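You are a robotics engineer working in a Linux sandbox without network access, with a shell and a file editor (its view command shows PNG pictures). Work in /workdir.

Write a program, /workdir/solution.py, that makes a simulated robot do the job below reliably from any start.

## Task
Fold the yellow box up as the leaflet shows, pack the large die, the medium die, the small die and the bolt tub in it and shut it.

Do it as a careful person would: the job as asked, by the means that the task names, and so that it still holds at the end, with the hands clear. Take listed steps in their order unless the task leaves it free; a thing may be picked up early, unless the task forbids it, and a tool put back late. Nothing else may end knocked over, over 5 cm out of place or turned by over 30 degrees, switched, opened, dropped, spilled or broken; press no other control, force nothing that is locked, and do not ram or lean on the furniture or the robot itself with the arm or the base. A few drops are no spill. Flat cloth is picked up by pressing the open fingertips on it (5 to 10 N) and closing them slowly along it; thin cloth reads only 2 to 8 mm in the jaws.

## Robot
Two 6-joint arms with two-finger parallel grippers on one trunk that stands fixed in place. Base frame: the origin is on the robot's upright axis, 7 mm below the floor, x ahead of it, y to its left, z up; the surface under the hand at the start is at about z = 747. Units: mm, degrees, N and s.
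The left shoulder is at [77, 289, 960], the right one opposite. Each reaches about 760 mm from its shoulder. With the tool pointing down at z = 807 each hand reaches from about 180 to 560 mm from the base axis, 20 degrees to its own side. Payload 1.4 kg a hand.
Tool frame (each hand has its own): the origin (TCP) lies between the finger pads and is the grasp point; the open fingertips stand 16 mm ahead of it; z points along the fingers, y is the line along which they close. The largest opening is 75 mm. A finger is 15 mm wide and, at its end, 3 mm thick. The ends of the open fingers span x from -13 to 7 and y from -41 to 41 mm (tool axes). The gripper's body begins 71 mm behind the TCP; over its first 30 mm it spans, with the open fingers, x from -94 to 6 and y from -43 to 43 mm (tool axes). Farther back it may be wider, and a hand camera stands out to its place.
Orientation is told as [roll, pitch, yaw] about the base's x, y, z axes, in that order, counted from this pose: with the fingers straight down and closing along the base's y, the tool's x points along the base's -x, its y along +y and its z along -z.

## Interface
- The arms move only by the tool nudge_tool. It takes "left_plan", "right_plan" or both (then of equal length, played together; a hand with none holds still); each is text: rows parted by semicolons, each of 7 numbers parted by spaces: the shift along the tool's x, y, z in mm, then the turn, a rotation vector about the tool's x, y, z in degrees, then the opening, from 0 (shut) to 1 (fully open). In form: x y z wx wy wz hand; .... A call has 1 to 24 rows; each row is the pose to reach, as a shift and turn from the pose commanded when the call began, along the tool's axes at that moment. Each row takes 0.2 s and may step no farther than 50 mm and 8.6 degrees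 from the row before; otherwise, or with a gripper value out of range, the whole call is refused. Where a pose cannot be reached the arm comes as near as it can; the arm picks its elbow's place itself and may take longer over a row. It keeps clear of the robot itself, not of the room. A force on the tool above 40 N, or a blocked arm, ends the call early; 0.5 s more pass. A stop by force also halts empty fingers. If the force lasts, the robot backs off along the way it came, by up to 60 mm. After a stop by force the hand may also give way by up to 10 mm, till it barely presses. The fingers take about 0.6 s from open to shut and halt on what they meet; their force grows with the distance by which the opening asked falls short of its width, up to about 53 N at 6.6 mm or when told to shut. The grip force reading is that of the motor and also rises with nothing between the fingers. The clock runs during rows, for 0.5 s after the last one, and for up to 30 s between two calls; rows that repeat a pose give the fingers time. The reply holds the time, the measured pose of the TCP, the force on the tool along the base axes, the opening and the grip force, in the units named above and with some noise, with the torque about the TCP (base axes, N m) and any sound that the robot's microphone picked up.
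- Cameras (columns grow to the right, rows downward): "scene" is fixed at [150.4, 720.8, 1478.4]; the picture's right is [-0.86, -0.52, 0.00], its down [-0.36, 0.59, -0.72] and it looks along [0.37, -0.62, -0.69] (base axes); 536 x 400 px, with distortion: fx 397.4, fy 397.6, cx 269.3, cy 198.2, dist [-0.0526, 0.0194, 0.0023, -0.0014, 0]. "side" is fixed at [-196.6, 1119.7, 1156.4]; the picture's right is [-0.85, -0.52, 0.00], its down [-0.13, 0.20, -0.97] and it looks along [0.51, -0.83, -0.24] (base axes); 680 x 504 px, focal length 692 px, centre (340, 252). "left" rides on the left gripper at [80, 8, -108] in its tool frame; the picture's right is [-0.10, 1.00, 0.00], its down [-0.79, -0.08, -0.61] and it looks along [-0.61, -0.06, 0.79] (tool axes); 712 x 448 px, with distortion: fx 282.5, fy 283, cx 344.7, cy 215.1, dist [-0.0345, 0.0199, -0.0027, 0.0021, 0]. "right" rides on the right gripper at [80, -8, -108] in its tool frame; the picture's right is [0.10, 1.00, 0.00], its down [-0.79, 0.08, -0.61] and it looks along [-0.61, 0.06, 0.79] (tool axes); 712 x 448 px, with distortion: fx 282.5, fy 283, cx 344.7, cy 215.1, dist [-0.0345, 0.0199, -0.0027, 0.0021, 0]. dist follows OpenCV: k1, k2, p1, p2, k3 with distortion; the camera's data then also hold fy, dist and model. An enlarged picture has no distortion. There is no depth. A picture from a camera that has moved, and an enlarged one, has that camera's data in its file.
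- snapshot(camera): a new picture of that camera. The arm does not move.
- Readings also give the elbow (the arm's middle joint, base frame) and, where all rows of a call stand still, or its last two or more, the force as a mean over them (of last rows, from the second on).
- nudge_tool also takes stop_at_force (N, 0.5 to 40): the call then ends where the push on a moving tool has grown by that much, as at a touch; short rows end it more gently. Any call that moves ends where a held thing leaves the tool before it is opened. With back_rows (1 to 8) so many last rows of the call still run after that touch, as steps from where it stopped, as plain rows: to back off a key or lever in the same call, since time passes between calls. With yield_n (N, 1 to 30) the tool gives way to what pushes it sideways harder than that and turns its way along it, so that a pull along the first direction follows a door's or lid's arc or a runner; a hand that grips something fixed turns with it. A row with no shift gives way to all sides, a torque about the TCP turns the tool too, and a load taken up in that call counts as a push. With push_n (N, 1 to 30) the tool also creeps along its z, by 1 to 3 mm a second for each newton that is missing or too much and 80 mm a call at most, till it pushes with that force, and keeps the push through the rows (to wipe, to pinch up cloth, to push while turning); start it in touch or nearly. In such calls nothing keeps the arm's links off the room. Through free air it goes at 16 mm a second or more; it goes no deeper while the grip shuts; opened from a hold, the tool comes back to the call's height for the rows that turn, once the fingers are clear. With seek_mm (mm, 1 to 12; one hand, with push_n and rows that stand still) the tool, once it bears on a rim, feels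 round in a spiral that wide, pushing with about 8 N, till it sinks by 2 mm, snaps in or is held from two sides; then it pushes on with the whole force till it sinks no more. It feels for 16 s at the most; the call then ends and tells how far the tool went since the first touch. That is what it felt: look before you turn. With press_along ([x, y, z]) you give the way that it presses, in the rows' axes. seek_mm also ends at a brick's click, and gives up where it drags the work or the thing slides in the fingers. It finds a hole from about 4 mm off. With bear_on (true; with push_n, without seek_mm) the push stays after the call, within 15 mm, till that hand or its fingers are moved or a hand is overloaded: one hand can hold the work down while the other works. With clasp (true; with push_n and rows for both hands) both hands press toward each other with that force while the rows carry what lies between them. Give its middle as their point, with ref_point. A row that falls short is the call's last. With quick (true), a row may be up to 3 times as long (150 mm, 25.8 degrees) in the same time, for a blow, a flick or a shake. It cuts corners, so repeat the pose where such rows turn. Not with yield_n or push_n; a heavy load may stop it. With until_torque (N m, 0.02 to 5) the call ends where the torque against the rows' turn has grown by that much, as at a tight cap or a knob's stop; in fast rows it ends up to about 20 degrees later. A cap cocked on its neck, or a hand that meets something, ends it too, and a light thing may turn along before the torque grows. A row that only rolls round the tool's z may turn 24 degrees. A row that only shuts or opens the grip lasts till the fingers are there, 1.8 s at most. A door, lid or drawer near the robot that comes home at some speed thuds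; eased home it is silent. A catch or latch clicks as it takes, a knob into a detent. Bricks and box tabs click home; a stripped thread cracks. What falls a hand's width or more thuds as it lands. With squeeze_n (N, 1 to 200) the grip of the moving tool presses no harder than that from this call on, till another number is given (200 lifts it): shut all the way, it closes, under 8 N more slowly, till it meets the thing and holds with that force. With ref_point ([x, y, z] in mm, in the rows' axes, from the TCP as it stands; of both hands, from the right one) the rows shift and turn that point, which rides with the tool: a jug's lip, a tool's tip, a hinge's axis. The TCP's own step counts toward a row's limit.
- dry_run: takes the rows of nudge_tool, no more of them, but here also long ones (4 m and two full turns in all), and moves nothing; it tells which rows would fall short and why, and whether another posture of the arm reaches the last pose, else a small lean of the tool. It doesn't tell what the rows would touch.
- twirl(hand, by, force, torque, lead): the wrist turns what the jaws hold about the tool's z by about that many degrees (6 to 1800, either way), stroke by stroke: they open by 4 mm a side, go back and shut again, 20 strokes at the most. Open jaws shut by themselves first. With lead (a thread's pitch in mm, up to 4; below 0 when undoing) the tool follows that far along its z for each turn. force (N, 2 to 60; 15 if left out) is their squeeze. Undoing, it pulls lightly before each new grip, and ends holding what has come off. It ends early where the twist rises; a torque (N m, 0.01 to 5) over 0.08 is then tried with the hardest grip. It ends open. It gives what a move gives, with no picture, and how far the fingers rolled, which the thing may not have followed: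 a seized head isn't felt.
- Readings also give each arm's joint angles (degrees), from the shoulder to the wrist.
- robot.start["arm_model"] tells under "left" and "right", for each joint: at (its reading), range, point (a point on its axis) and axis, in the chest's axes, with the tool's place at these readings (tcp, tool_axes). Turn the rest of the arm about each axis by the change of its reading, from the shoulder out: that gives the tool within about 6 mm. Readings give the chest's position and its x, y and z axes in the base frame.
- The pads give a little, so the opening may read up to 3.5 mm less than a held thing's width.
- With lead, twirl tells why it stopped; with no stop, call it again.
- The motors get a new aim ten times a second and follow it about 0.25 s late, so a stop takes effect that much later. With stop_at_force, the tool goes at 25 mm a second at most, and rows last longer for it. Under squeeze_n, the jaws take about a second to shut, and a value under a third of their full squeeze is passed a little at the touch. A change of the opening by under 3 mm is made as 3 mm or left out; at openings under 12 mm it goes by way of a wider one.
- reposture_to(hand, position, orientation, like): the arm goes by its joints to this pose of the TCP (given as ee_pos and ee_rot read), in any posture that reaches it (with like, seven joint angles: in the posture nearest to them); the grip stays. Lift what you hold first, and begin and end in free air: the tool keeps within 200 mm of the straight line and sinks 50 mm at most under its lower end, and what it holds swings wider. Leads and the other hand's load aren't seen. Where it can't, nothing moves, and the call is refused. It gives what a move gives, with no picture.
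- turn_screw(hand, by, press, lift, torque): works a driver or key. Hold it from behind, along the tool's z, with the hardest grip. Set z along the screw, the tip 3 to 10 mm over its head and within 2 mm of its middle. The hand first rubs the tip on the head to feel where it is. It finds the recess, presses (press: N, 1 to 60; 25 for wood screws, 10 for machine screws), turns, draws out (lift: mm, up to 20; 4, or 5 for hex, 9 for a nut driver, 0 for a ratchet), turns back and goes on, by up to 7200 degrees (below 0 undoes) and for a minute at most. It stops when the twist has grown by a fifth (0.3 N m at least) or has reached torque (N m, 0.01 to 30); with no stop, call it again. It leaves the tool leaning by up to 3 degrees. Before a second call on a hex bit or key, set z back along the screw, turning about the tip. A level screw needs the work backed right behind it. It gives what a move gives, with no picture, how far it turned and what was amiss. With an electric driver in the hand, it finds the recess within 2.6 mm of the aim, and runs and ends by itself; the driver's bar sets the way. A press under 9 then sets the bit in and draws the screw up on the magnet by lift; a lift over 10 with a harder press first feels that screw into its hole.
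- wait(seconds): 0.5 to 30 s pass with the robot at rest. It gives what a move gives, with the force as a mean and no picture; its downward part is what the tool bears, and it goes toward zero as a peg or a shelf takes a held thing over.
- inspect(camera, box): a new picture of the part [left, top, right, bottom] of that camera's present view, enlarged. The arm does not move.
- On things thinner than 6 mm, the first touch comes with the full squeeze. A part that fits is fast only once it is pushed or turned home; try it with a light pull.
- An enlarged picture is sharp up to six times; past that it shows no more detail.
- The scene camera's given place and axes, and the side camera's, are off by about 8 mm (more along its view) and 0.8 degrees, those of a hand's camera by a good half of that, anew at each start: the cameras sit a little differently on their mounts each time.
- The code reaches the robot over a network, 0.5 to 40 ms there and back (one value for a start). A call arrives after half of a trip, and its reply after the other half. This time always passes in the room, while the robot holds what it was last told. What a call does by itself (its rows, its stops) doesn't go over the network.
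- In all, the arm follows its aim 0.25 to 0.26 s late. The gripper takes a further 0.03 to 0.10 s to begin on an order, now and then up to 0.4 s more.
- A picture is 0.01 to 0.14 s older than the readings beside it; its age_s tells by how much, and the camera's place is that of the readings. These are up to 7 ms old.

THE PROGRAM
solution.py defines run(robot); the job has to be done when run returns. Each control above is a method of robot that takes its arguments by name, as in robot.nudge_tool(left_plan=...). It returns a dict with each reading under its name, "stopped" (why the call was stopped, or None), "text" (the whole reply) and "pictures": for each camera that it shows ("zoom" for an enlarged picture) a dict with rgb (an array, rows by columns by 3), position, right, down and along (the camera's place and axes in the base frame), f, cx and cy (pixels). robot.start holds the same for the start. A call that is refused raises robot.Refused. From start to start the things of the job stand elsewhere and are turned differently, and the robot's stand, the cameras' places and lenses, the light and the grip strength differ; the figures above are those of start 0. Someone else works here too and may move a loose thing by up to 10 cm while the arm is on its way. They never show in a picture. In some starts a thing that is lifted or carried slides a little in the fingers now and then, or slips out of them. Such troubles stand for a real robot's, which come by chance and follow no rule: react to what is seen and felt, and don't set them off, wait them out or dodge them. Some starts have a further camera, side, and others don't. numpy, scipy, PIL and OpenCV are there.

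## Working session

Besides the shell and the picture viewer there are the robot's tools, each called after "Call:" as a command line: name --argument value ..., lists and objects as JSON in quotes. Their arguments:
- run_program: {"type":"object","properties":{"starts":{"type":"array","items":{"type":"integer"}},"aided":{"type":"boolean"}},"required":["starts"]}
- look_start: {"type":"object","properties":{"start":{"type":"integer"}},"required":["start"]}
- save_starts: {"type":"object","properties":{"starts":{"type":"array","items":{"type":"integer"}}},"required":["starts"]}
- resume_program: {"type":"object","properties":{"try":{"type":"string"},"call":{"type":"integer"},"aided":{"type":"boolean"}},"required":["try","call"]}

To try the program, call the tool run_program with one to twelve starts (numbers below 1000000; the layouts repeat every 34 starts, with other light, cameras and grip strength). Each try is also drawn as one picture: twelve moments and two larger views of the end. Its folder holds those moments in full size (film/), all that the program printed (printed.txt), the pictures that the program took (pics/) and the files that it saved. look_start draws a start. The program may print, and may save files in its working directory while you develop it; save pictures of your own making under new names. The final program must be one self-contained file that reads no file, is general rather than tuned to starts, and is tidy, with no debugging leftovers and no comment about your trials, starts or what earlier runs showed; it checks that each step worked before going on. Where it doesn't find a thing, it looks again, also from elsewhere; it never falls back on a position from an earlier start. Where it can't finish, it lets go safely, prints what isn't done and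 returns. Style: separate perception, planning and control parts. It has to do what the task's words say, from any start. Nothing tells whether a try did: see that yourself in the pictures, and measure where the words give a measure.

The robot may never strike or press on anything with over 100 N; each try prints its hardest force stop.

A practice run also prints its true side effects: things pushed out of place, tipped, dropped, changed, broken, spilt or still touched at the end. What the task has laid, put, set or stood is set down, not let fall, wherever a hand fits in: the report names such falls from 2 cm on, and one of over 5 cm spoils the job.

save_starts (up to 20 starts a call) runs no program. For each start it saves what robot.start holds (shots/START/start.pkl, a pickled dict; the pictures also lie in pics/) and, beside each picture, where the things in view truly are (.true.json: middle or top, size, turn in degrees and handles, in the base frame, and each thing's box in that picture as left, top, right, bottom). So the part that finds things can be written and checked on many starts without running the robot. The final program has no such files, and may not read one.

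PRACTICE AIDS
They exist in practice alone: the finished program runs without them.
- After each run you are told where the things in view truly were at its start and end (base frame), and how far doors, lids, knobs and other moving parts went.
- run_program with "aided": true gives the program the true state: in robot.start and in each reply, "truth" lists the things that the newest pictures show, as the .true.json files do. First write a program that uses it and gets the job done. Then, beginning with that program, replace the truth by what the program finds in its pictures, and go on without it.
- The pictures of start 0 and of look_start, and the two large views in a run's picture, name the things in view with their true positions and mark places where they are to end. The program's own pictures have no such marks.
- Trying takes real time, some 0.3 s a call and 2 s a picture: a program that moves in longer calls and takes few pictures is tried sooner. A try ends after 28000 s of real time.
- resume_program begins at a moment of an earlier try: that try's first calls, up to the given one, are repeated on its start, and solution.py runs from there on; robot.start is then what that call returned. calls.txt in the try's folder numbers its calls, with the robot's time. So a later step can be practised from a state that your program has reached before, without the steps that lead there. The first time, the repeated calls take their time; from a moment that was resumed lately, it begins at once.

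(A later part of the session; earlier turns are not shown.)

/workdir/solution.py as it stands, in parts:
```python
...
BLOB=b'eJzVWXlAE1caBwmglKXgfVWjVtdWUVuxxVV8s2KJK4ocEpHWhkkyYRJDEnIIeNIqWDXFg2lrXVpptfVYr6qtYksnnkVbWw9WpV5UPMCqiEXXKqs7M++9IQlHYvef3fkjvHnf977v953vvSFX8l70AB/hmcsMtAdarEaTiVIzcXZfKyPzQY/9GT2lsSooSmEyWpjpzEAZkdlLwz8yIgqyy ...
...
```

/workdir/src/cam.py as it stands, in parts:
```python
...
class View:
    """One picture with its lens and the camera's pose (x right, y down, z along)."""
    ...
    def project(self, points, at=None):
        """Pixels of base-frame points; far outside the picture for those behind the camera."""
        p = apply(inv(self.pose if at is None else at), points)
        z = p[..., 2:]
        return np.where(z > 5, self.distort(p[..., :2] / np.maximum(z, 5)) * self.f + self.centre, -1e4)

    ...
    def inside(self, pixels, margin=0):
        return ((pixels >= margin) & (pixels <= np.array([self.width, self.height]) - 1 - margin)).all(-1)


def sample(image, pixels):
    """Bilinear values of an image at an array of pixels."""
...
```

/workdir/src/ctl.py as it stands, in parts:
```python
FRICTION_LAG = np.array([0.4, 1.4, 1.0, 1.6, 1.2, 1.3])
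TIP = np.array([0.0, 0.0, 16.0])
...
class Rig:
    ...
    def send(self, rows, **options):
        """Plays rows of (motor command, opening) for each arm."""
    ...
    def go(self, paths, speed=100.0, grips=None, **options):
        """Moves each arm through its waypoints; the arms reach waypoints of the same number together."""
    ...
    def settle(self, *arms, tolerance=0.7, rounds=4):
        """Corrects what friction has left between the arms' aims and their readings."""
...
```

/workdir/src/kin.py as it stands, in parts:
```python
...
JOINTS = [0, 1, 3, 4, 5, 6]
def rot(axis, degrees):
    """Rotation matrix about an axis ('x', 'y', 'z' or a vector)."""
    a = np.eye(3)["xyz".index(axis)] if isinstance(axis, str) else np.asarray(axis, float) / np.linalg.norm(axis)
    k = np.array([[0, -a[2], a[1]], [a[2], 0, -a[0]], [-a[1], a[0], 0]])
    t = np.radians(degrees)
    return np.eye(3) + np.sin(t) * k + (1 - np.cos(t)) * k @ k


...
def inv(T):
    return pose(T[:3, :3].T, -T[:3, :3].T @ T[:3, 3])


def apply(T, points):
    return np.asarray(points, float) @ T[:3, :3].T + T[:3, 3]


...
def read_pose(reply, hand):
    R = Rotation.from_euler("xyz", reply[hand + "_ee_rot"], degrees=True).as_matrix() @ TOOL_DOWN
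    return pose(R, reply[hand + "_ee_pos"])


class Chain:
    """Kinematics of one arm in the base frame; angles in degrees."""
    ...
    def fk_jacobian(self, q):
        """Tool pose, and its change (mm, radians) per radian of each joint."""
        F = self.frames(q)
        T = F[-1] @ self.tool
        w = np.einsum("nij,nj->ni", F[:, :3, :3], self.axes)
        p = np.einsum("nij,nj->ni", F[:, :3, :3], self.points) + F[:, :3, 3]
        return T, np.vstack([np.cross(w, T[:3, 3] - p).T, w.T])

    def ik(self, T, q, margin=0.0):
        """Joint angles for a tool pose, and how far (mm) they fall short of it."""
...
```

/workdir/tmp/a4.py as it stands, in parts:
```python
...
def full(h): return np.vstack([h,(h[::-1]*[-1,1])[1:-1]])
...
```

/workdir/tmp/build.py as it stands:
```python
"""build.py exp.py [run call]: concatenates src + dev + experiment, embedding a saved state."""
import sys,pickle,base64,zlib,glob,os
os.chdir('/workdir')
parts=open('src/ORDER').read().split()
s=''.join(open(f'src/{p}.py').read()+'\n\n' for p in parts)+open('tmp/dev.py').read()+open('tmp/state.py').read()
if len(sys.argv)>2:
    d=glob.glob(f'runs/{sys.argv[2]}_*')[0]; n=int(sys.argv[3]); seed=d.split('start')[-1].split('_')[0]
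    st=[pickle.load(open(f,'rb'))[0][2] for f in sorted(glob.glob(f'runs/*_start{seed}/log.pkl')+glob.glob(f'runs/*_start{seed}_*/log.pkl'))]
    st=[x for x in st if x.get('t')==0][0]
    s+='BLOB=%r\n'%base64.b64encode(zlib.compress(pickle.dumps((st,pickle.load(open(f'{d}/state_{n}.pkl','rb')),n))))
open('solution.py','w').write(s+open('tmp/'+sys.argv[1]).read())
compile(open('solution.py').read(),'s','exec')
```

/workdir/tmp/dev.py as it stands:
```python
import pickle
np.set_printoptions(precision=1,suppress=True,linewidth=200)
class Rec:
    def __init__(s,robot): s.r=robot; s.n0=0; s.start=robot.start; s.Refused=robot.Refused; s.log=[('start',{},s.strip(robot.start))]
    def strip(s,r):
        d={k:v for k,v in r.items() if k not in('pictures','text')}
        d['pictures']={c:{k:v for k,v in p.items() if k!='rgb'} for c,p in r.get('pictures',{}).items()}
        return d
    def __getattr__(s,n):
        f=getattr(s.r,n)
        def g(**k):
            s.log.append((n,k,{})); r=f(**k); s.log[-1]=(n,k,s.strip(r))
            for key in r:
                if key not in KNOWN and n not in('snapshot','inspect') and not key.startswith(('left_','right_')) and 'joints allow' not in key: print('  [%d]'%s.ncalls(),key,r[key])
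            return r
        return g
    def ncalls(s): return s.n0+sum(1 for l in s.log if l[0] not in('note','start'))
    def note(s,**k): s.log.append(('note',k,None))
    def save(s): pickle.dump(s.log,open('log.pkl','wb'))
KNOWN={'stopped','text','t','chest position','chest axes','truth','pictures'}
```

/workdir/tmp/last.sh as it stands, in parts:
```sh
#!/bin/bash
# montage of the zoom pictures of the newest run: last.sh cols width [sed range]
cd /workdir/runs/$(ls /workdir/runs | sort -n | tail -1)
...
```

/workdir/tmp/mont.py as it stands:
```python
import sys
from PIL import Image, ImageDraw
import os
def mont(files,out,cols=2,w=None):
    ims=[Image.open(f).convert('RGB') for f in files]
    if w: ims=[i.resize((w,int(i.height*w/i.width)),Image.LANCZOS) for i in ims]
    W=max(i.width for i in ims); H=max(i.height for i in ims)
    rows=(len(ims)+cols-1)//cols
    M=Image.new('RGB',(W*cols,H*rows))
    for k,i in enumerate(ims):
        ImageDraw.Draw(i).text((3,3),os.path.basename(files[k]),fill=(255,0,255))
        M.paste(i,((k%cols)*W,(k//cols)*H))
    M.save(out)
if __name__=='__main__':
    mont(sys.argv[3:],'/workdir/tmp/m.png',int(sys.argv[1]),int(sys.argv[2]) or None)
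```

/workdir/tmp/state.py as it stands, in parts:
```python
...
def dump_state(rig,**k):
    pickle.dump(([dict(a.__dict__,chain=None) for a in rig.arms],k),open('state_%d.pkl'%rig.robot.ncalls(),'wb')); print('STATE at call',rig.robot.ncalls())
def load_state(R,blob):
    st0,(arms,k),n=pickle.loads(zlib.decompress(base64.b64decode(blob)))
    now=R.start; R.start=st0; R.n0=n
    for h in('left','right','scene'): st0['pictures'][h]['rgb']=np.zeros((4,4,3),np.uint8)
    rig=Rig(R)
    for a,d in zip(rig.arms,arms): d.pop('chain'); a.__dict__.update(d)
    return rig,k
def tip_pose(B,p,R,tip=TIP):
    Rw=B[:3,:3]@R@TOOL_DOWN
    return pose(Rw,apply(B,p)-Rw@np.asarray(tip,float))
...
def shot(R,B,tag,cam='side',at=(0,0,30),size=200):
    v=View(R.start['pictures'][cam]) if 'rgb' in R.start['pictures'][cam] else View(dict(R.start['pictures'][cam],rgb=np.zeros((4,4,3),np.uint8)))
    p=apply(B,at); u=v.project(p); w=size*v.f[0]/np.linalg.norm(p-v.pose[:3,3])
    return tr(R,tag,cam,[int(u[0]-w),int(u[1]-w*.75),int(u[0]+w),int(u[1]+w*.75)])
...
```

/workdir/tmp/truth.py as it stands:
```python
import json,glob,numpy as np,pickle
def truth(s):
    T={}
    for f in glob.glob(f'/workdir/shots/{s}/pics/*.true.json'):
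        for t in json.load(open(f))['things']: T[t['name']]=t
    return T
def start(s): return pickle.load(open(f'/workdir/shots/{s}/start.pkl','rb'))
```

Call:
resume_program --try "007_start10" --call 66 --aided true

```text
start 10: the program crashed; ended at 67 s after 0 calls; force stops 0; side effects: none; picture: runs/015_start10/film.png
truly, at the start (base frame, mm): yellow box middle [433.0, 79.0, 733.0], turned 8.0 degrees; large die middle [606.0, -165.0, 748.0], turned -45.0 degrees; yellow box inside top [433.0, 81.0, 734.0], turned 8.0 degrees; medium die middle [403.0, -212.0, 746.0], turned 47.0 degrees; small die middle [490.0, -215.0, 745.0], turned 85.0 degrees; bolt tub middle [366.0, -135.0, 747.0], turned 47.0 degrees; yellow box left side middle [324.0, 64.0, 733.0], turned to 0.0 degrees (shut 90.0, open 0.0); yellow box left front ear middle [337.0, -32.0, 733.0], turned to -0.0 degrees (shut 90.0, open 0.0); yellow box left back ear middle [311.0, 159.0, 733.0], turned to 0.0 degrees (shut 90.0, open 0.0); yellow box front wall middle [446.0, -15.0, 733.0], turned to -0.0 degrees (shut 90.0, open 0.0); yellow box wall top middle [450.0, -43.0, 733.0], turned to -0.0 degrees (shut 90.0, open 0.0); yellow box back wall middle [420.0, 174.0, 733.0], turned to -0.0 degrees (shut 90.0, open 0.0); yellow box inner wall middle [454.0, -69.0, 733.0], turned to 0.0 degrees (shut 90.0, open 0.0); yellow box left lid wing middle [309.0, 253.0, 733.0], turned to 0.0 degrees (shut 90.0, open 0.0); yellow box lid middle [408.0, 264.0, 733.0], turned to -0.0 degrees (shut 90.0, open 0.0); yellow box right side middle [543.0, 94.0, 733.0], turned to 0.0 degrees (shut 90.0, open 0.0)
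truly, at the end (base frame, mm): yellow box middle [433.0, 79.0, 733.0], turned 8.0 degrees; large die middle [606.0, -165.0, 748.0], turned -45.0 degrees; yellow box inside top [433.0, 81.0, 734.0], turned 8.0 degrees; medium die middle [403.0, -212.0, 746.0], turned 47.0 degrees; small die middle [490.0, -215.0, 745.0], turned 85.0 degrees; bolt tub middle [366.0, -135.0, 747.0], turned 47.0 degrees; yellow box lid middle [408.0, 264.0, 733.0], turned to -0.0 degrees (shut 90.0, open 0.0); yellow box inner wall middle [454.0, -69.0, 733.0], turned to 0.0 degrees (shut 90.0, open 0.0); yellow box lid flap middle [396.0, 349.0, 733.0], turned to 0.0 degrees (shut 90.0, open 0.0); yellow box left lid wing middle [309.0, 253.0, 733.0], turned to 0.0 degrees (shut 90.0, open 0.0); yellow box wall top middle [450.0, -43.0, 733.0], turned to -0.0 degrees (shut 90.0, open 0.0); yellow box front wall middle [446.0, -15.0, 733.0], turned to -0.0 degrees (shut 90.0, open 0.0); yellow box left front ear middle [337.0, -32.0, 733.0], turned to -0.0 degrees (shut 90.0, open 0.0); yellow box back wall middle [420.0, 174.0, 733.0], turned to -0.0 degrees (shut 90.0, open 0.0); yellow box right lid wing middle [507.0, 281.0, 733.0], turned to 0.0 degrees (shut 90.0, open 0.0); yellow box left back ear middle [311.0, 159.0, 733.0], turned to 0.0 degrees (shut 90.0, open 0.0)
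truly, parts that move: yellow box left side turns from 90 (shut) to 0 (open) degrees: 0 at the start, 0 to 0 on the way, 0 at the end; yellow box left front ear turns from 90 (shut) to 0 (open) degrees: -0 at the start, -0 to -0 on the way, -0 at the end; yellow box left back ear turns from 90 (shut) to 0 (open) degrees: 0 at the start, 0 to 0 on the way, 0 at the end; yellow box front wall turns from 90 (shut) to 0 (open) degrees: -0 at the start, -0 to -0 on the way, -0 at the end; yellow box wall top turns from 90 (shut) to 0 (open) degrees: -0 at the start, -0 to -0 on the way, -0 at the end; yellow box back wall turns from 90 (shut) to 0 (open) degrees: -0 at the start, -0 to -0 on the way, -0 at the end; yellow box inner wall turns from 90 (shut) to 0 (open) degrees: 0 at the start, 0 to 0 on the way, 0 at the end; yellow box left lid wing turns from 90 (shut) to 0 (open) degrees: 0 at the start, 0 to 0 on the way, 0 at the end
Traceback (most recent call last):
  File "solution.py", line 597, in run
    rig.go(P(143,80),160,grips={L:1,Rr:1})
    ~~~~~~^^^^^^^^^^^^^^^^^^^^^^^^^^^^^^^^
  File "solution.py", line 450, in go
    raise Unreachable(f"{arm.hand} hand misses {goal[:3, 3].round()} by {miss:.0f} at {q.round()}")
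<run_path>.Unreachable: left hand misses [532.  87. 828.] by 23 at [ 22.  71.  24.  86.  86. -37.]
```

```bash
cd /workdir; cat > tmp/e5.py <<'E'
def run(robot):
    R=Rec(robot)
    try:
        rig,k=load_state(R,BLOB); B=k['B']; L,Rr=rig.arms
        tip=(0,37.5,16)
        def P(x,z,tilt=20): return {Rr:tip_pose(B,(-x,0,z),rot('y',-tilt)@rot('z',90),tip)}
        def wh(tag,pic=False): 
            print(tag,*[(apply(inv(B)@a.pose,tip if a is Rr else TIP).round(1).tolist(),rig.reply[a.hand+'_wrist_force']) for a in rig.arms],end=' ')
            if pic: shot(R,B,'',at=(-80,0,20),size=110)
            else: print()
        H=lambda z: tip_pose(B,(50,30,z),rot('y',-15)@rot('z',-90))
        rig.go({**P(143,80),L:H(80)},160,grips={L:0,Rr:1})
        rig.go({**P(143,10),L:H(10)},80); rig.settle(L,Rr); wh('above')
        rig.go({**P(143,-3),L:H(-15)},40); wh('down')
        rig.go(P(130,-3),40); wh('in')
        rig.go(P(115,-3),40); wh('in',1)
        dump_state(rig,B=B)
        for phi in (10,25,45):
            rig.go(P(86.5+48*np.cos(np.radians(phi))-20,48*np.sin(np.radians(phi))),40); wh('phi %d'%phi,1)
        rig.go(P(105,30),40); wh('105',1)
        rig.go(P(95,25),40); wh('95',1)
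        dump_state(rig,B=B)
        rig.go(P(130,10),40); wh('out',1)
    finally: R.save()
E
python3 tmp/build.py e5.py 007 66
```

```text
(no output)
```

Call:
resume_program --try "007_start10" --call 66 --aided true

```text
start 10: the program crashed; ended at 83 s after 15 calls; force stops 0; side effects: die box is still touched; picture: runs/016_start10/film.png
truly, at the start (base frame, mm): yellow box middle [433.0, 79.0, 733.0], turned 8.0 degrees; large die middle [606.0, -165.0, 748.0], turned -45.0 degrees; yellow box inside top [433.0, 81.0, 734.0], turned 8.0 degrees; medium die middle [403.0, -212.0, 746.0], turned 47.0 degrees; small die middle [490.0, -215.0, 745.0], turned 85.0 degrees; bolt tub middle [366.0, -135.0, 747.0], turned 47.0 degrees; yellow box left side middle [324.0, 64.0, 733.0], turned to 0.0 degrees (shut 90.0, open 0.0); yellow box left front ear middle [337.0, -32.0, 733.0], turned to -0.0 degrees (shut 90.0, open 0.0); yellow box left back ear middle [311.0, 159.0, 733.0], turned to 0.0 degrees (shut 90.0, open 0.0); yellow box front wall middle [446.0, -15.0, 733.0], turned to -0.0 degrees (shut 90.0, open 0.0); yellow box wall top middle [450.0, -43.0, 733.0], turned to -0.0 degrees (shut 90.0, open 0.0); yellow box back wall middle [420.0, 174.0, 733.0], turned to -0.0 degrees (shut 90.0, open 0.0); yellow box inner wall middle [454.0, -69.0, 733.0], turned to 0.0 degrees (shut 90.0, open 0.0); yellow box left lid wing middle [309.0, 253.0, 733.0], turned to 0.0 degrees (shut 90.0, open 0.0); yellow box lid middle [408.0, 264.0, 733.0], turned to -0.0 degrees (shut 90.0, open 0.0); yellow box right side middle [543.0, 94.0, 733.0], turned to 0.0 degrees (shut 90.0, open 0.0)
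truly, at the end (base frame, mm): yellow box middle [435.0, 79.0, 733.0], turned 8.0 degrees; large die middle [606.0, -165.0, 748.0], turned -45.0 degrees; yellow box inside top [435.0, 81.0, 734.0], turned 8.0 degrees; medium die middle [403.0, -212.0, 746.0], turned 47.0 degrees; small die middle [490.0, -215.0, 745.0], turned 85.0 degrees; bolt tub middle [366.0, -135.0, 747.0], turned 47.0 degrees; yellow box left side middle [325.0, 64.0, 733.0], turned to 0.9 degrees (shut 90.0, open 0.0); yellow box right side middle [544.0, 95.0, 733.0], turned to 0.0 degrees (shut 90.0, open 0.0); yellow box back wall middle [421.0, 174.0, 733.0], turned to 0.0 degrees (shut 90.0, open 0.0); yellow box right back ear middle [531.0, 189.0, 733.0], turned to 0.0 degrees (shut 90.0, open 0.0); yellow box left front ear middle [339.0, -33.0, 733.0], turned to 0.0 degrees (shut 90.0, open 0.0); yellow box left back ear middle [312.0, 158.0, 733.0], turned to 0.0 degrees (shut 90.0, open 0.0); yellow box front wall middle [448.0, -16.0, 733.0], turned to 0.0 degrees (shut 90.0, open 0.0); yellow box right front ear middle [558.0, -2.0, 733.0], turned to 0.0 degrees (shut 90.0, open 0.0); yellow box wall top middle [452.0, -43.0, 733.0], turned to 0.0 degrees (shut 90.0, open 0.0); yellow box lid middle [409.0, 264.0, 733.0], turned to -0.0 degrees (shut 90.0, open 0.0)
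truly, parts that move: yellow box left side turns from 90 (shut) to 0 (open) degrees: 0 at the start, 0 to 2.2 on the way, 0.9 at the end; yellow box left front ear turns from 90 (shut) to 0 (open) degrees: -0 at the start, -0 to -0 on the way, 0 at the end; yellow box left back ear turns from 90 (shut) to 0 (open) degrees: 0 at the start, 0 to 0 on the way, 0 at the end; yellow box front wall turns from 90 (shut) to 0 (open) degrees: -0 at the start, -0 to -0 on the way, 0 at the end; yellow box wall top turns from 90 (shut) to 0 (open) degrees: -0 at the start, -0 to -0 on the way, 0 at the end; yellow box back wall turns from 90 (shut) to 0 (open) degrees: -0 at the start, -0 to -0 on the way, 0 at the end; yellow box inner wall turns from 90 (shut) to 0 (open) degrees: 0 at the start, 0 to 0 on the way, 0 at the end; yellow box left lid wing turns from 90 (shut) to 0 (open) degrees: 0 at the start, 0 to 0 on the way, 0 at the end
  [67] the left forearm leant on something, up to 9 N 
above ([51.0, 29.0, 9.8], [4.7, -3.5, -0.7]) ([-143.2, -1.7, 8.8], [-2.8, -5.4, 1.8]) 
down ([52.3, 29.9, 3.0], [-4.8, 0.7, 10.8]) ([-144.7, -1.3, 5.6], [-0.9, -2.8, 8.0]) 
in ([52.3, 30.0, 3.0], [-4.2, 0.8, 11.2]) ([-143.2, -2.6, 6.0], [-5.9, -6.3, 6.3]) 
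in ([52.4, 30.0, 2.9], [-3.9, 1.0, 11.5]) ([-142.2, -3.4, 5.8], [-8.5, -5.5, 8.6])  #76 [433.0, 79.0, 733.0] 8.0 0 {}
STATE at call 76
phi 10 ([53.2, 29.4, 3.1], [-3.4, 1.6, 10.9]) ([-134.0, -4.6, 8.6], [-3.7, -4.4, -0.8])  #78 [435.0, 79.0, 733.0] 8.0 0 {}
phi 25 ([53.5, 29.4, 3.1], [-4.6, 1.1, 10.5]) ([-133.4, -4.7, 11.5], [-4.3, -2.3, -2.1])  #80 [435.0, 79.0, 733.0] 8.0 0 {'ls': 2.0}
  [81] right hand out of reach, approached as far as the arm can row 1 (row 1: the arm would meet the other arm; short by 4.0 mm and 0.0 degrees)
Traceback (most recent call last):
  File "solution.py", line 605, in run
    rig.go(P(86.5+48*np.cos(np.radians(phi))-20,48*np.sin(np.radians(phi))),40); wh('phi %d'%phi,1)
    ~~~~~~^^^^^^^^^^^^^^^^^^^^^^^^^^^^^^^^^^^^^^^^^^^^^^^^^^^^^^^^^^^^^^^^^^^^^
  File "solution.py", line 453, in go
    return self.play(targets, grips, **options)
           ~~~~~~~~~^^^^^^^^^^^^^^^^^^^^^^^^^^^
  File "solution.py", line 465, in play
    return self.send(rows, **options)
           ~~~~~~~~~^^^^^^^^^^^^^^^^^
  File "solution.py", line 432, in send
    raise Unreachable(str(reply["stopped"]) + str(short))
<run_path>.Unreachable: None['right hand out of reach, approached as far as the arm can: row 1 (row 1: the arm would meet the other arm; short by 4.0 mm and 0.0 degrees)']
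```

```bash
cd /workdir; cat runs/007_start10/printed.txt | head -50; ls runs/016_start10/film
```

```text
dev [-0.3  0.4 -0.1  0.   0.1 -0.3] [-1.  1. -1.  1. -1. -1.] [3.5 0.3] [1.8 0.4] left mount [-4.7 -3.1  4.4] [-0.1 -0.8  0.   0.8]
left 359 [20.4  0.7]
dev [-0.   0.5  0.3 -0.5 -0.2 -0.2] [ 1. -1.  1. -1.  1. -1.] [5.1 0.5] [1.7 0.3] left 338 [3.6 1.1]
dev [-0.1 -0.7  0.8 -0.2  0.3  0.5] [-1.  1. -1.  1. -1. -1.] [3.1 0.7] [2.4 0.4] left 258 [2.  0.3]
dev [-0.  -0.2 -0.3 -0.4  0.8 -0.2] [-1.  1. -1. -1. -1. -1.] [4.9 1.2] [7.9 1.5] left 217 [2.3 0.5]
dev [ 0.   0.4  0.5 -0.5  0.1 -0.4] [ 1. -1.  1. -1.  1.  1.] [5.5 0.6] [1.4 0.3] left 349 [1.5 0.4]
dev [-0.2  0.6 -0.3  0.6 -0.4  0.1] [ 1. -1. -1.  1.  1. -1.] [3.4 1. ] [2.4 0.4] left 335 [2.1 0.4]
right hand misses [397.  33. 835.] by 29 at [39. 68. 29. 86. 85. 32.]
dev [ 0.2 -0.2  0.6 -0.9 -0.   0.4] [ 1.  1. -1.  1. -1. -1.] [2.9 0.4] [3.4 0.9] right 270 [11.7  6.6]
right hand misses [451.  16. 823.] by 90 at [ 42.  81.  24.  86.  82. -22.]
dev [-0.1  0.7  0.7  0.3  0.3  0.3] [-1. -1.  1. -1.  1. -1.] [12.5  1.8] [2.5 0.5] right 405 [2.5 0.9]
dev [ 0.2  0.8  0.2 -0.  -0.1 -0.4] [-1. -1.  1. -1. -1.  1.] [7. 1.] [0.9 0.2] right 369 [5.5 0.4]
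dev [ 0.   0.2  1.  -0.3 -0.2 -0.5] [ 1. -1. -1.  1.  1. -1.] [7.9 1.2] [0.9 0. ] right 327 [1.4 0.3]
[[ 1.4  0.5 -0.4 -0.1  0.4  0.2]
 [-0.2 -1.1  0.6 -0.1  0.  -0.1]
 [-0.1  1.8  0.6 -0.1  0.  -0. ]
 [ 0.1 -0.5 -0.7  0.  -0.1 -0.3]
 [ 0.1  0.6  0.4  0.   0.1  0.2]
 [-1.6 -0.6 -0.3  0.1 -0.2 -0.1]
 [ 0.  -0.3  0.  -0.2  0.1 -0.2]
 [ 0.1 -1.6  0.6  0.2 -0.5  0.1]
 [ 2.7  0.3  0.9  0.1  0.2  0.1]
 [-0.1 -0.  -1.1  0.2 -0.1  0. ]]
[424.4  73.9 727.4] 7.014313147331592 [ 0.6  0.1  0.7  0.7 -0.1 -1.8] [-0.3  0.4  0.1  4.2  2.7  2.6] [-1.1 -0.4 -0.6] [1.1 0.4 0.6]
 #66 [433.0, 79.0, 733.0] 8.0 0 {}
STATE at call 66
00_67s.png
01_67s.png
02_67s.png
03_67s.png
04_67s.png
05_73s.png
06_73s.png
07_79s.png
08_79s.png
09_79s.png
10_83s.png
11_83s.png
```

View /workdir/runs/016_start10/film.png

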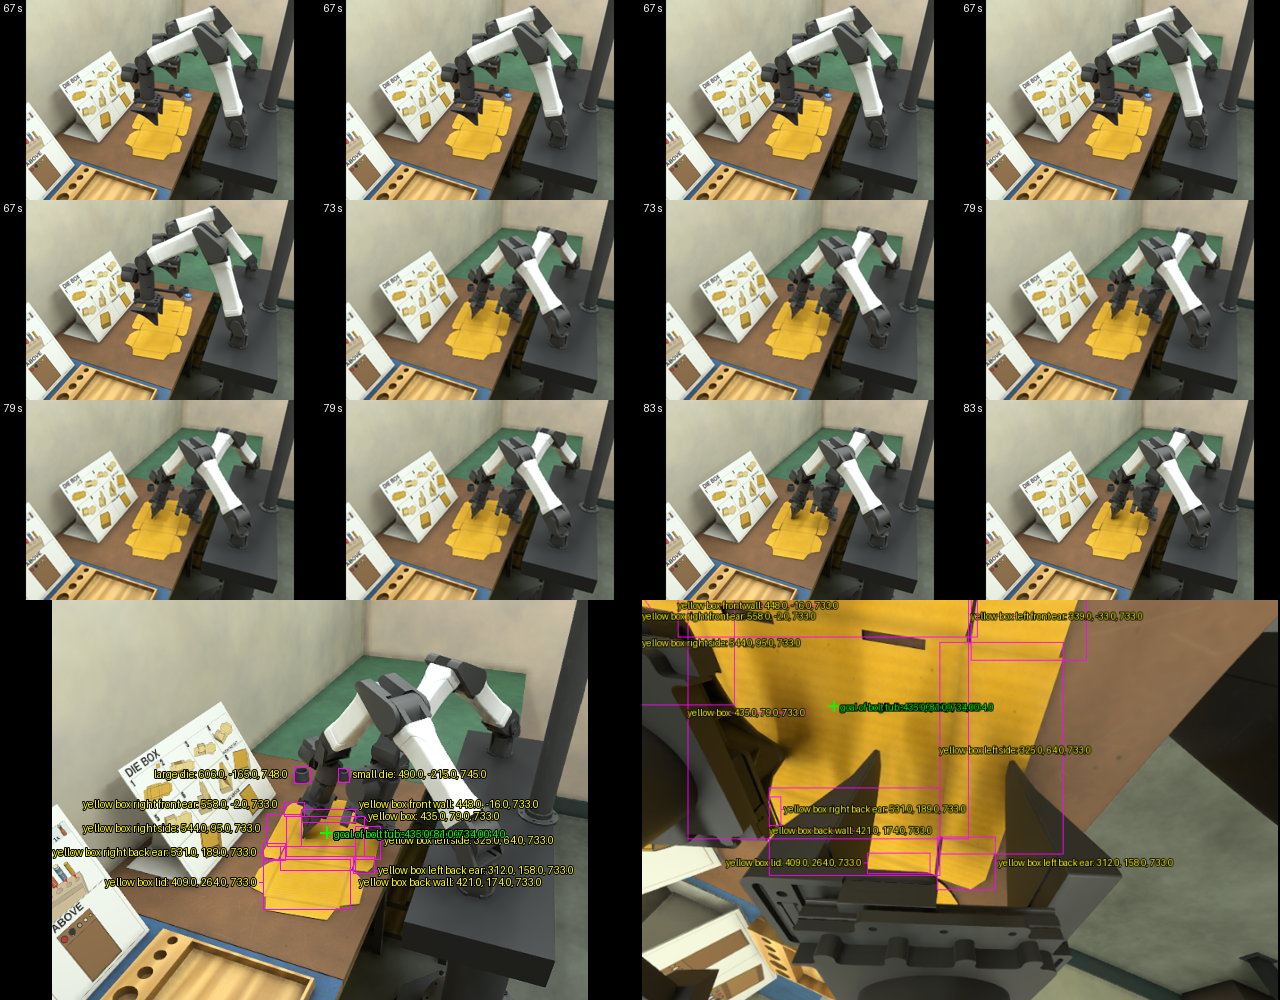

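```bash
cd /workdir; cat > tmp/e6.py <<'E'
def run(robot):
    R=Rec(robot)
    try:
        rig,k=load_state(R,BLOB); B=k['B']; L,Rr=rig.arms
        rig.go({L:tip_pose(B,(-40,120,70),rot('z',-30)),Rr:tip_pose(B,(-40,-200,90),rot('z',30))},160)
        out=[]
        q0={a:a.q_aim.copy() for a in rig.arms}
        lag=FRICTION_LAG
        seq=list(np.linspace(-2.2,2.2,23))+list(np.linspace(2.0,-2.2,22))+[2.2,-2.2,2,-1.8,1.6,-1.4,1.3,-1.2,1.1,-1,0.9,-0.8,0]
        for s in seq:
            rig.send({a:[(a.q_cmd+(q0[a]+s*lag-a.q_cmd)*f,1) for f in ((0.5,1) if np.abs(q0[a]+s*lag-a.q_cmd).max()>3 else (1,))] for a in rig.arms})
            out.append([s]+[v for a in rig.arms for v in (a.q-q0[a])])
        pickle.dump(np.array(out),open('fr.pkl','wb'))
    finally: R.save()
E
python3 tmp/build.py e6.py 007 66
```

```text
(no output)
```

Call:
resume_program --try "007_start10" --call 66

```text
start 10: the program crashed; ended at 104 s after 47 calls; force stops 0; side effects: none; picture: runs/017_start10/film.png
truly, at the start (base frame, mm): yellow box middle [433.0, 79.0, 733.0], turned 8.0 degrees; large die middle [606.0, -165.0, 748.0], turned -45.0 degrees; yellow box inside top [433.0, 81.0, 734.0], turned 8.0 degrees; medium die middle [403.0, -212.0, 746.0], turned 47.0 degrees; small die middle [490.0, -215.0, 745.0], turned 85.0 degrees; bolt tub middle [366.0, -135.0, 747.0], turned 47.0 degrees; yellow box left side middle [324.0, 64.0, 733.0], turned to 0.0 degrees (shut 90.0, open 0.0); yellow box left front ear middle [337.0, -32.0, 733.0], turned to -0.0 degrees (shut 90.0, open 0.0); yellow box left back ear middle [311.0, 159.0, 733.0], turned to 0.0 degrees (shut 90.0, open 0.0); yellow box front wall middle [446.0, -15.0, 733.0], turned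 to -0.0 degrees (shut 90.0, open 0.0); yellow box wall top middle [450.0, -43.0, 733.0], turned to -0.0 degrees (shut 90.0, open 0.0); yellow box back wall middle [420.0, 174.0, 733.0], turned to -0.0 degrees (shut 90.0, open 0.0); yellow box inner wall middle [454.0, -69.0, 733.0], turned to 0.0 degrees (shut 90.0, open 0.0); yellow box left lid wing middle [309.0, 253.0, 733.0], turned to 0.0 degrees (shut 90.0, open 0.0); yellow box lid middle [408.0, 264.0, 733.0], turned to -0.0 degrees (shut 90.0, open 0.0); yellow box right side middle [543.0, 94.0, 733.0], turned to 0.0 degrees (shut 90.0, open 0.0)
truly, at the end (base frame, mm): yellow box middle [433.0, 79.0, 733.0], turned 8.0 degrees; large die middle [606.0, -165.0, 748.0], turned -45.0 degrees; yellow box inside top [433.0, 81.0, 734.0], turned 8.0 degrees; medium die middle [403.0, -212.0, 746.0], turned 47.0 degrees; small die middle [490.0, -215.0, 745.0], turned 85.0 degrees; bolt tub middle [366.0, -135.0, 747.0], turned 47.0 degrees; yellow box back wall middle [420.0, 174.0, 733.0], turned to -0.0 degrees (shut 90.0, open 0.0); yellow box inner wall middle [454.0, -69.0, 733.0], turned to 0.0 degrees (shut 90.0, open 0.0); yellow box lid middle [408.0, 264.0, 733.0], turned to -0.0 degrees (shut 90.0, open 0.0); yellow box wall top middle [450.0, -43.0, 733.0], turned to -0.0 degrees (shut 90.0, open 0.0); yellow box left back ear middle [311.0, 159.0, 733.0], turned to 0.0 degrees (shut 90.0, open 0.0); yellow box front wall middle [446.0, -15.0, 733.0], turned to -0.0 degrees (shut 90.0, open 0.0); yellow box left lid wing middle [309.0, 253.0, 733.0], turned to 0.0 degrees (shut 90.0, open 0.0); yellow box right back ear middle [530.0, 189.0, 733.0], turned to 0.0 degrees (shut 90.0, open 0.0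); yellow box left front ear middle [337.0, -32.0, 733.0], turned to -0.0 degrees (shut 90.0, open 0.0); yellow box left side middle [324.0, 64.0, 733.0], turned to 0.0 degrees (shut 90.0, open 0.0)
truly, parts that move: yellow box left side turns from 90 (shut) to 0 (open) degrees: 0 at the start, 0 to 0 on the way, 0 at the end; yellow box left front ear turns from 90 (shut) to 0 (open) degrees: -0 at the start, -0 to -0 on the way, -0 at the end; yellow box left back ear turns from 90 (shut) to 0 (open) degrees: 0 at the start, 0 to 0 on the way, 0 at the end; yellow box front wall turns from 90 (shut) to 0 (open) degrees: -0 at the start, -0 to -0 on the way, -0 at the end; yellow box wall top turns from 90 (shut) to 0 (open) degrees: -0 at the start, -0 to -0 on the way, -0 at the end; yellow box back wall turns from 90 (shut) to 0 (open) degrees: -0 at the start, -0 to -0 on the way, -0 at the end; yellow box inner wall turns from 90 (shut) to 0 (open) degrees: 0 at the start, 0 to 0 on the way, 0 at the end; yellow box left lid wing turns from 90 (shut) to 0 (open) degrees: 0 at the start, 0 to 0 on the way, 0 at the end
Traceback (most recent call last):
  File "solution.py", line 597, in run
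    rig.send({a:[(a.q_cmd+(q0[a]+s*lag-a.q_cmd)*f,1) for f in ((0.5,1) if np.abs(q0[a]+s*lag-a.q_cmd).max()>3 else (1,))] for a in rig.arms})
    ~~~~~~~~^^^^^^^^^^^^^^^^^^^^^^^^^^^^^^^^^^^^^^^^^^^^^^^^^^^^^^^^^^^^^^^^^^^^^^^^^^^^^^^^^^^^^^^^^^^^^^^^^^^^^^^^^^^^^^^^^^^^^^^^^^^^^^^^^
  File "solution.py", line 429, in send
    reply = self.take(self.robot.nudge_tool(**plans, **options))
                      ~~~~~~~~~~~~~~~~~~~~~^^^^^^^^^^^^^^^^^^^^
  File "solution.py", line 552, in g
    s.log.append((n,k,{})); r=f(**k); s.log[-1]=(n,k,s.strip(r))
                              ~^^^^^
Refused: row 1 steps farther than a row can; nothing moved
```

```bash
cd /workdir; python3 -c "
import pickle,numpy as np,glob
np.set_printoptions(precision=2,suppress=True,linewidth=200)
a=pickle.load(open(sorted(glob.glob('runs/*/fr.pkl'))[-1],'rb'))
lag=np.array([0.4, 1.4, 1.0, 1.6, 1.2, 1.3])
for r in a: print('%5.2f'%r[0],' '.join('%5.2f'%v for v in r[1:7]),'|',' '.join('%5.2f'%v for v in r[7:]))
"
```

```text
Traceback (most recent call last):
  File "<string>", line 4, in <module>
    a=pickle.load(open(sorted(glob.glob('runs/*/fr.pkl'))[-1],'rb'))
                       ~~~~~~~~~~~~~~~~~~~~~~~~~~~~~~~~~~^^^^
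IndexError: list index out of range
```

```bash
cd /workdir/tmp; cat lib.py; python3 -c "
from lib import *
log=pickle.load(open('../runs/017_start10/log.pkl','rb'))
st=start(10)
ch={h:Chain(st,h) for h in ('left','right')}
rs=[l[2] for l in log if l[0]=='nudge_tool' and l[2]]
Q=np.array([[v for h in ch for v in ch[h].ik(read_pose(r,h),np.array(r[h+'_joint angles'])[JOINTS],-5)[0]] for r in rs])[-45:]
seq=list(np.linspace(-2.2,2.2,23))+list(np.linspace(2.0,-2.2,22))
lag=np.tile([0.4, 1.4, 1.0, 1.6, 1.2, 1.3],2)
Q0=(Q[22]+Q[44])/2
for s,q in zip(seq,Q): print('%5.1f'%s,' '.join('%5.2f'%v for v in (q-Q0)/lag))
"
```

```text
import json,pickle,glob,os,sys
from PIL import Image
for _f in open('/workdir/src/ORDER').read().split():
    if os.path.exists(f'/workdir/src/{_f}.py'): exec(open(f'/workdir/src/{_f}.py').read())
sys.path.insert(0,'/workdir/tmp')
from truth import truth,start
from mont import mont
np.set_printoptions(precision=1,suppress=True,linewidth=200)
def loadpic(f):
    d=json.load(open(f[:-4]+'.json')); d['rgb']=np.array(Image.open(f).convert('RGB')); return d
def loadview(f): return View(loadpic(f))
def save(a,f='/workdir/tmp/m.png'): Image.fromarray(a).save(f)
 -2.2 -0.29 -1.67 -0.32 -1.87 -1.03 -1.31 -1.24 -0.92 -0.72 -1.39 -1.28 -1.28
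 -2.0 -0.51 -1.69 -0.42 -1.91 -1.23 -1.46 -1.31 -1.08 -0.73 -1.62 -1.34 -1.36
 -1.8 -0.54 -1.67 -0.48 -1.90 -1.23 -1.46 -1.27 -1.01 -0.81 -1.57 -1.31 -1.35
 -1.6 -0.53 -1.70 -0.43 -1.96 -1.23 -1.46 -1.22 -1.04 -0.69 -1.62 -1.31 -1.34
 -1.4 -0.42 -1.65 -0.50 -1.90 -1.13 -1.35 -1.10 -0.95 -0.81 -1.57 -1.28 -1.30
 -1.2 -0.41 -1.62 -0.52 -1.85 -1.13 -1.35 -1.01 -1.00 -0.68 -1.61 -1.28 -1.27
 -1.0 -0.18 -1.65 -0.44 -1.88 -1.04 -1.36 -0.94 -0.96 -0.71 -1.56 -1.25 -1.26
 -0.8 -0.03 -1.67 -0.38 -1.71 -1.02 -1.23 -0.65 -0.95 -0.73 -1.58 -1.17 -1.24
 -0.6 -0.24 -1.64 -0.40 -1.22 -1.07 -1.22 -0.79 -0.93 -0.68 -1.55 -1.21 -1.14
 -0.4 -0.10 -1.62 -0.43 -1.16 -0.97 -1.11 -0.42 -0.96 -0.57 -1.45 -1.03 -0.88
 -0.2  0.04 -1.62 -0.40 -0.99 -1.03 -0.99 -0.59 -0.87 -0.78 -1.08 -0.99 -0.79
  0.0  0.14 -1.45 -0.35 -0.94 -0.89 -0.50 -0.37 -0.87 -0.69 -0.81 -0.68 -0.59
  0.2  0.38 -1.21 -0.14 -0.66 -0.52 -0.27 -0.42 -0.89 -0.38 -0.82 -0.59 -0.38
  0.4  0.48 -1.10 -0.11 -0.34 -0.24  0.07 -0.25 -0.81 -0.15 -0.65 -0.25 -0.04
  0.6  0.48 -0.62  0.21 -0.09 -0.21  0.06 -0.27 -0.84 -0.03 -0.28 -0.03  0.02
  0.8  0.47 -0.50  0.20  0.06 -0.04  0.22 -0.19 -0.66 -0.10 -0.11  0.17  0.27
  1.0  0.64 -0.22  0.29  0.25  0.30  0.35 -0.22 -0.34 -0.04  0.16  0.46  0.55
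  1.2  0.64 -0.13  0.54  0.46  0.47  0.65  0.00 -0.03  0.20  0.48  0.60  0.76
  1.4  0.61 -0.02  0.94  0.55  0.56  0.72  0.41  0.02  0.35  0.62  0.86  1.03
  1.6  0.55  0.20  1.04  0.73  0.81  0.86  0.40  0.09  1.02  0.69  1.02  1.18
  1.8  0.61  0.52  1.20  0.98  1.05  1.03  0.67  0.24  1.16  0.76  1.19  1.41
  2.0  0.82  0.83  1.28  1.29  1.27  1.32  0.73  0.63  1.38  1.03  1.30  1.58
  2.2  0.96  1.12  1.50  1.60  1.40  1.60  0.86  0.76  1.38  1.21  1.46  1.62
  2.0  1.16  1.11  1.49  1.61  1.48  1.66  0.97  0.77  1.50  1.25  1.49  1.65
  1.8  1.16  1.08  1.51  1.57  1.48  1.66  0.90  0.77  1.44  1.28  1.49  1.63
  1.6  1.10  1.05  1.55  1.50  1.40  1.64  0.90  0.72  1.52  1.21  1.47  1.63
  1.4  1.02  1.09  1.48  1.51  1.40  1.61  0.84  0.73  1.44  1.20  1.46  1.54
  1.2  0.94  1.07  1.49  1.46  1.32  1.59  0.84  0.72  1.43  1.21  1.46  1.54
  1.0  0.99  1.07  1.42  1.44  1.32  1.60  0.68  0.63  1.55  1.09  1.42  1.56
  0.8  1.05  1.05  1.44  1.32  1.33  1.55  0.54  0.61  1.56  1.06  1.33  1.44
  0.6  0.94  1.06  1.41  1.15  1.34  1.44  0.45  0.60  1.53  1.09  1.33  1.34
  0.4  0.70  1.01  1.43  1.04  1.27  1.28  0.27  0.65  1.40  1.04  1.05  1.13
  0.2  0.65  0.99  1.41  0.75  1.20  1.12 -0.05  0.59  1.49  0.96  0.77  0.88
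  0.0  0.26  0.96  1.29  0.41  0.89  0.84 -0.10  0.57  1.13  0.85  0.58  0.63
 -0.2  0.42  0.71  0.65  0.22  0.81  0.66 -0.03  0.56  0.94  0.61  0.47  0.42
 -0.4  0.12  0.68  0.20  0.21  0.48  0.26 -0.23  0.51  0.71  0.46  0.27  0.14
 -0.6  0.07  0.45  0.07  0.12  0.39  0.01 -0.09  0.51  0.62  0.23  0.09 -0.05
 -0.8  0.13  0.26 -0.05 -0.02  0.05 -0.04 -0.22  0.42  0.23 -0.06 -0.10 -0.08
 -1.0  0.11 -0.04 -0.10 -0.34 -0.14 -0.36 -0.23  0.32 -0.07 -0.30 -0.38 -0.38
 -1.2  0.09 -0.27 -0.11 -0.69 -0.33 -0.44 -0.29  0.07 -0.23 -0.46 -0.62 -0.46
 -1.4  0.07 -0.33 -0.64 -0.81 -0.45 -0.75 -0.24  0.01 -0.28 -0.49 -0.66 -0.44
 -1.6 -0.13 -0.45 -0.86 -0.86 -0.64 -0.89 -0.34 -0.26 -0.68 -0.71 -0.95 -0.91
 -1.8 -0.40 -0.90 -0.85 -1.17 -0.86 -1.05 -0.58 -0.55 -0.89 -0.93 -1.17 -1.04
 -2.0 -0.61 -1.14 -0.89 -1.60 -1.16 -1.18 -0.53 -0.65 -1.00 -1.09 -1.20 -1.08
 -2.2 -0.96 -1.12 -1.50 -1.60 -1.40 -1.60 -0.86 -0.76 -1.38 -1.21 -1.46 -1.62
```

```bash
cd /workdir/tmp; python3 -c "
from lib import *
np.set_printoptions(precision=2)
log=pickle.load(open('../runs/017_start10/log.pkl','rb'))
st=start(10)
rs=[l[2] for l in log if l[0]=='nudge_tool' and l[2]][-45:]
seq=np.array(list(np.linspace(-2.2,2.2,23))+list(np.linspace(2.0,-2.2,22)))
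lag=np.array([0.4, 1.4, 1.0, 1.6, 1.2, 1.3])
for h in ('left','right'):
  ch=Chain(st,h); E=[];Tq=[]
  for s,r in zip(seq,rs):
    q=ch.ik(read_pose(r,h),np.array(r[h+'_joint angles'])[JOINTS],-5)[0]
    T,J=ch.fk_jacobian(q)
    Tq.append(J[:3].T@np.array(r[h+'_wrist_force'])/1000+J[3:].T@np.array(r[h+'_torque'])); E.append(s*lag-q)
  E=np.array(E);Tq=np.array(Tq); print(h,q)
  for j in range(6):
    p=np.polyfit(np.radians(E[:,j]),Tq[:,j],1); print(j,'kp %.1f'%-p[0],'res %.3f'%np.std(np.polyval(p,np.radians(E[:,j]))-Tq[:,j]),'tau range',Tq[:,j].min().round(2),Tq[:,j].max().round(2))
print(st['arm_model']['left'])
"
```

```text
left [ 19.08  30.81 100.51  42.47  88.45  -3.17]
0 kp 22.0 res 0.193 tau range -0.45 0.54
1 kp 20.9 res 0.226 tau range -0.85 1.11
2 kp 20.7 res 0.313 tau range -0.64 1.19
3 kp -5.4 res 0.217 tau range -0.35 0.65
4 kp -1.9 res 0.096 tau range -0.21 0.2
5 kp 5.2 res 0.036 tau range -0.13 0.16
right [ 26.95  39.33  82.24  49.52  85.77 -14.81]
0 kp 23.2 res 0.219 tau range -0.54 0.65
1 kp 28.6 res 0.247 tau range -1.08 1.43
2 kp 33.4 res 0.328 tau range -1.18 1.36
3 kp 4.5 res 0.233 tau range -0.64 0.57
4 kp -1.3 res 0.097 tau range -0.24 0.22
5 kp 5.3 res 0.038 tau range -0.16 0.13
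{'at': [46.89, 21.71, 0.0, 80.91, 76.32, 90.86, 45.91], 'range': [[-148.0, 173.0], [-88.0, 118.0], [0.0, 0.0], [2.0, 175.0], [-88.0, 88.0], [2.0, 178.0], [-118.0, 118.0]], 'point': [[60.0, 300.0, -40.9], [73.6, 285.4, 0.0], [73.6, 285.4, 0.0], [140.4, 214.1, 245.3], [312.7, 30.0, 250.3], [340.7, 0.2, 177.1], [314.5, 28.9, 141.1]], 'axis': [[0.0, 0.0, -1.0], [0.7301, 0.6834, 0.0], [0.0, 0.0, 0.0], [0.7301, 0.6834, 0.0], [0.7301, 0.6834, 0.0], [0.6832, -0.73, 0.0187], [-0.0237, 0.0034, 0.9997]], 'slides': [False, False, False, False, False, False, False], 'tcp': [273.6, 29.2, 9.0], 'tool_axes': [[-0.9996, 0.0169, -0.0238], [0.017, 0.9999, -0.0029], [0.0237, -0.0034, -0.9997]]}
```

```bash
cd /workdir/tmp; cat truth.py; cat > a9.py <<'E'
from lib import *
def top(s,cam,cell=3.0):
    st=start(s); v=View(st['pictures'][cam]); t=truth(s); b=t['yellow box']; z=b['centre'][2]-1.5
    xs=np.arange(900,50,-cell); ys=np.arange(650,-400,-cell)
    g=np.stack([*np.meshgrid(xs,ys,indexing='ij'),np.full((len(xs),len(ys)),z)],-1)
    u=v.project(g); im=(sample(v.rgb,u)*v.inside(u)[...,None]).astype(np.uint8).copy()
    px=lambda p:(int((650-p[1])/cell),int((900-p[0])/cell))
    for sy in(300,-300): cv2.circle(im,px((60,sy)),int(530/cell),(0,255,255),1)
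    cv2.putText(im,'%d: %d,%d y%d'%(s,*b['centre'][:2],b['yaw']),(2,12),0,0.45,(255,0,255),1)
    return im
a=int(sys.argv[1])
ims=[top(s,'scene') for s in range(a,min(a+20,34))]
while len(ims)%5: ims.append(ims[0]*0)
save(np.vstack([np.hstack(ims[i:i+5]) for i in range(0,len(ims),5)]))
E
python3 a9.py 0; cp m.png m0.png; python3 a9.py 20
```

```text
import json,glob,numpy as np,pickle
def truth(s):
    T={}
    for f in glob.glob(f'/workdir/shots/{s}/pics/*.true.json'):
        for t in json.load(open(f))['things']: T[t['name']]=t
    return T
def start(s): return pickle.load(open(f'/workdir/shots/{s}/start.pkl','rb'))
```

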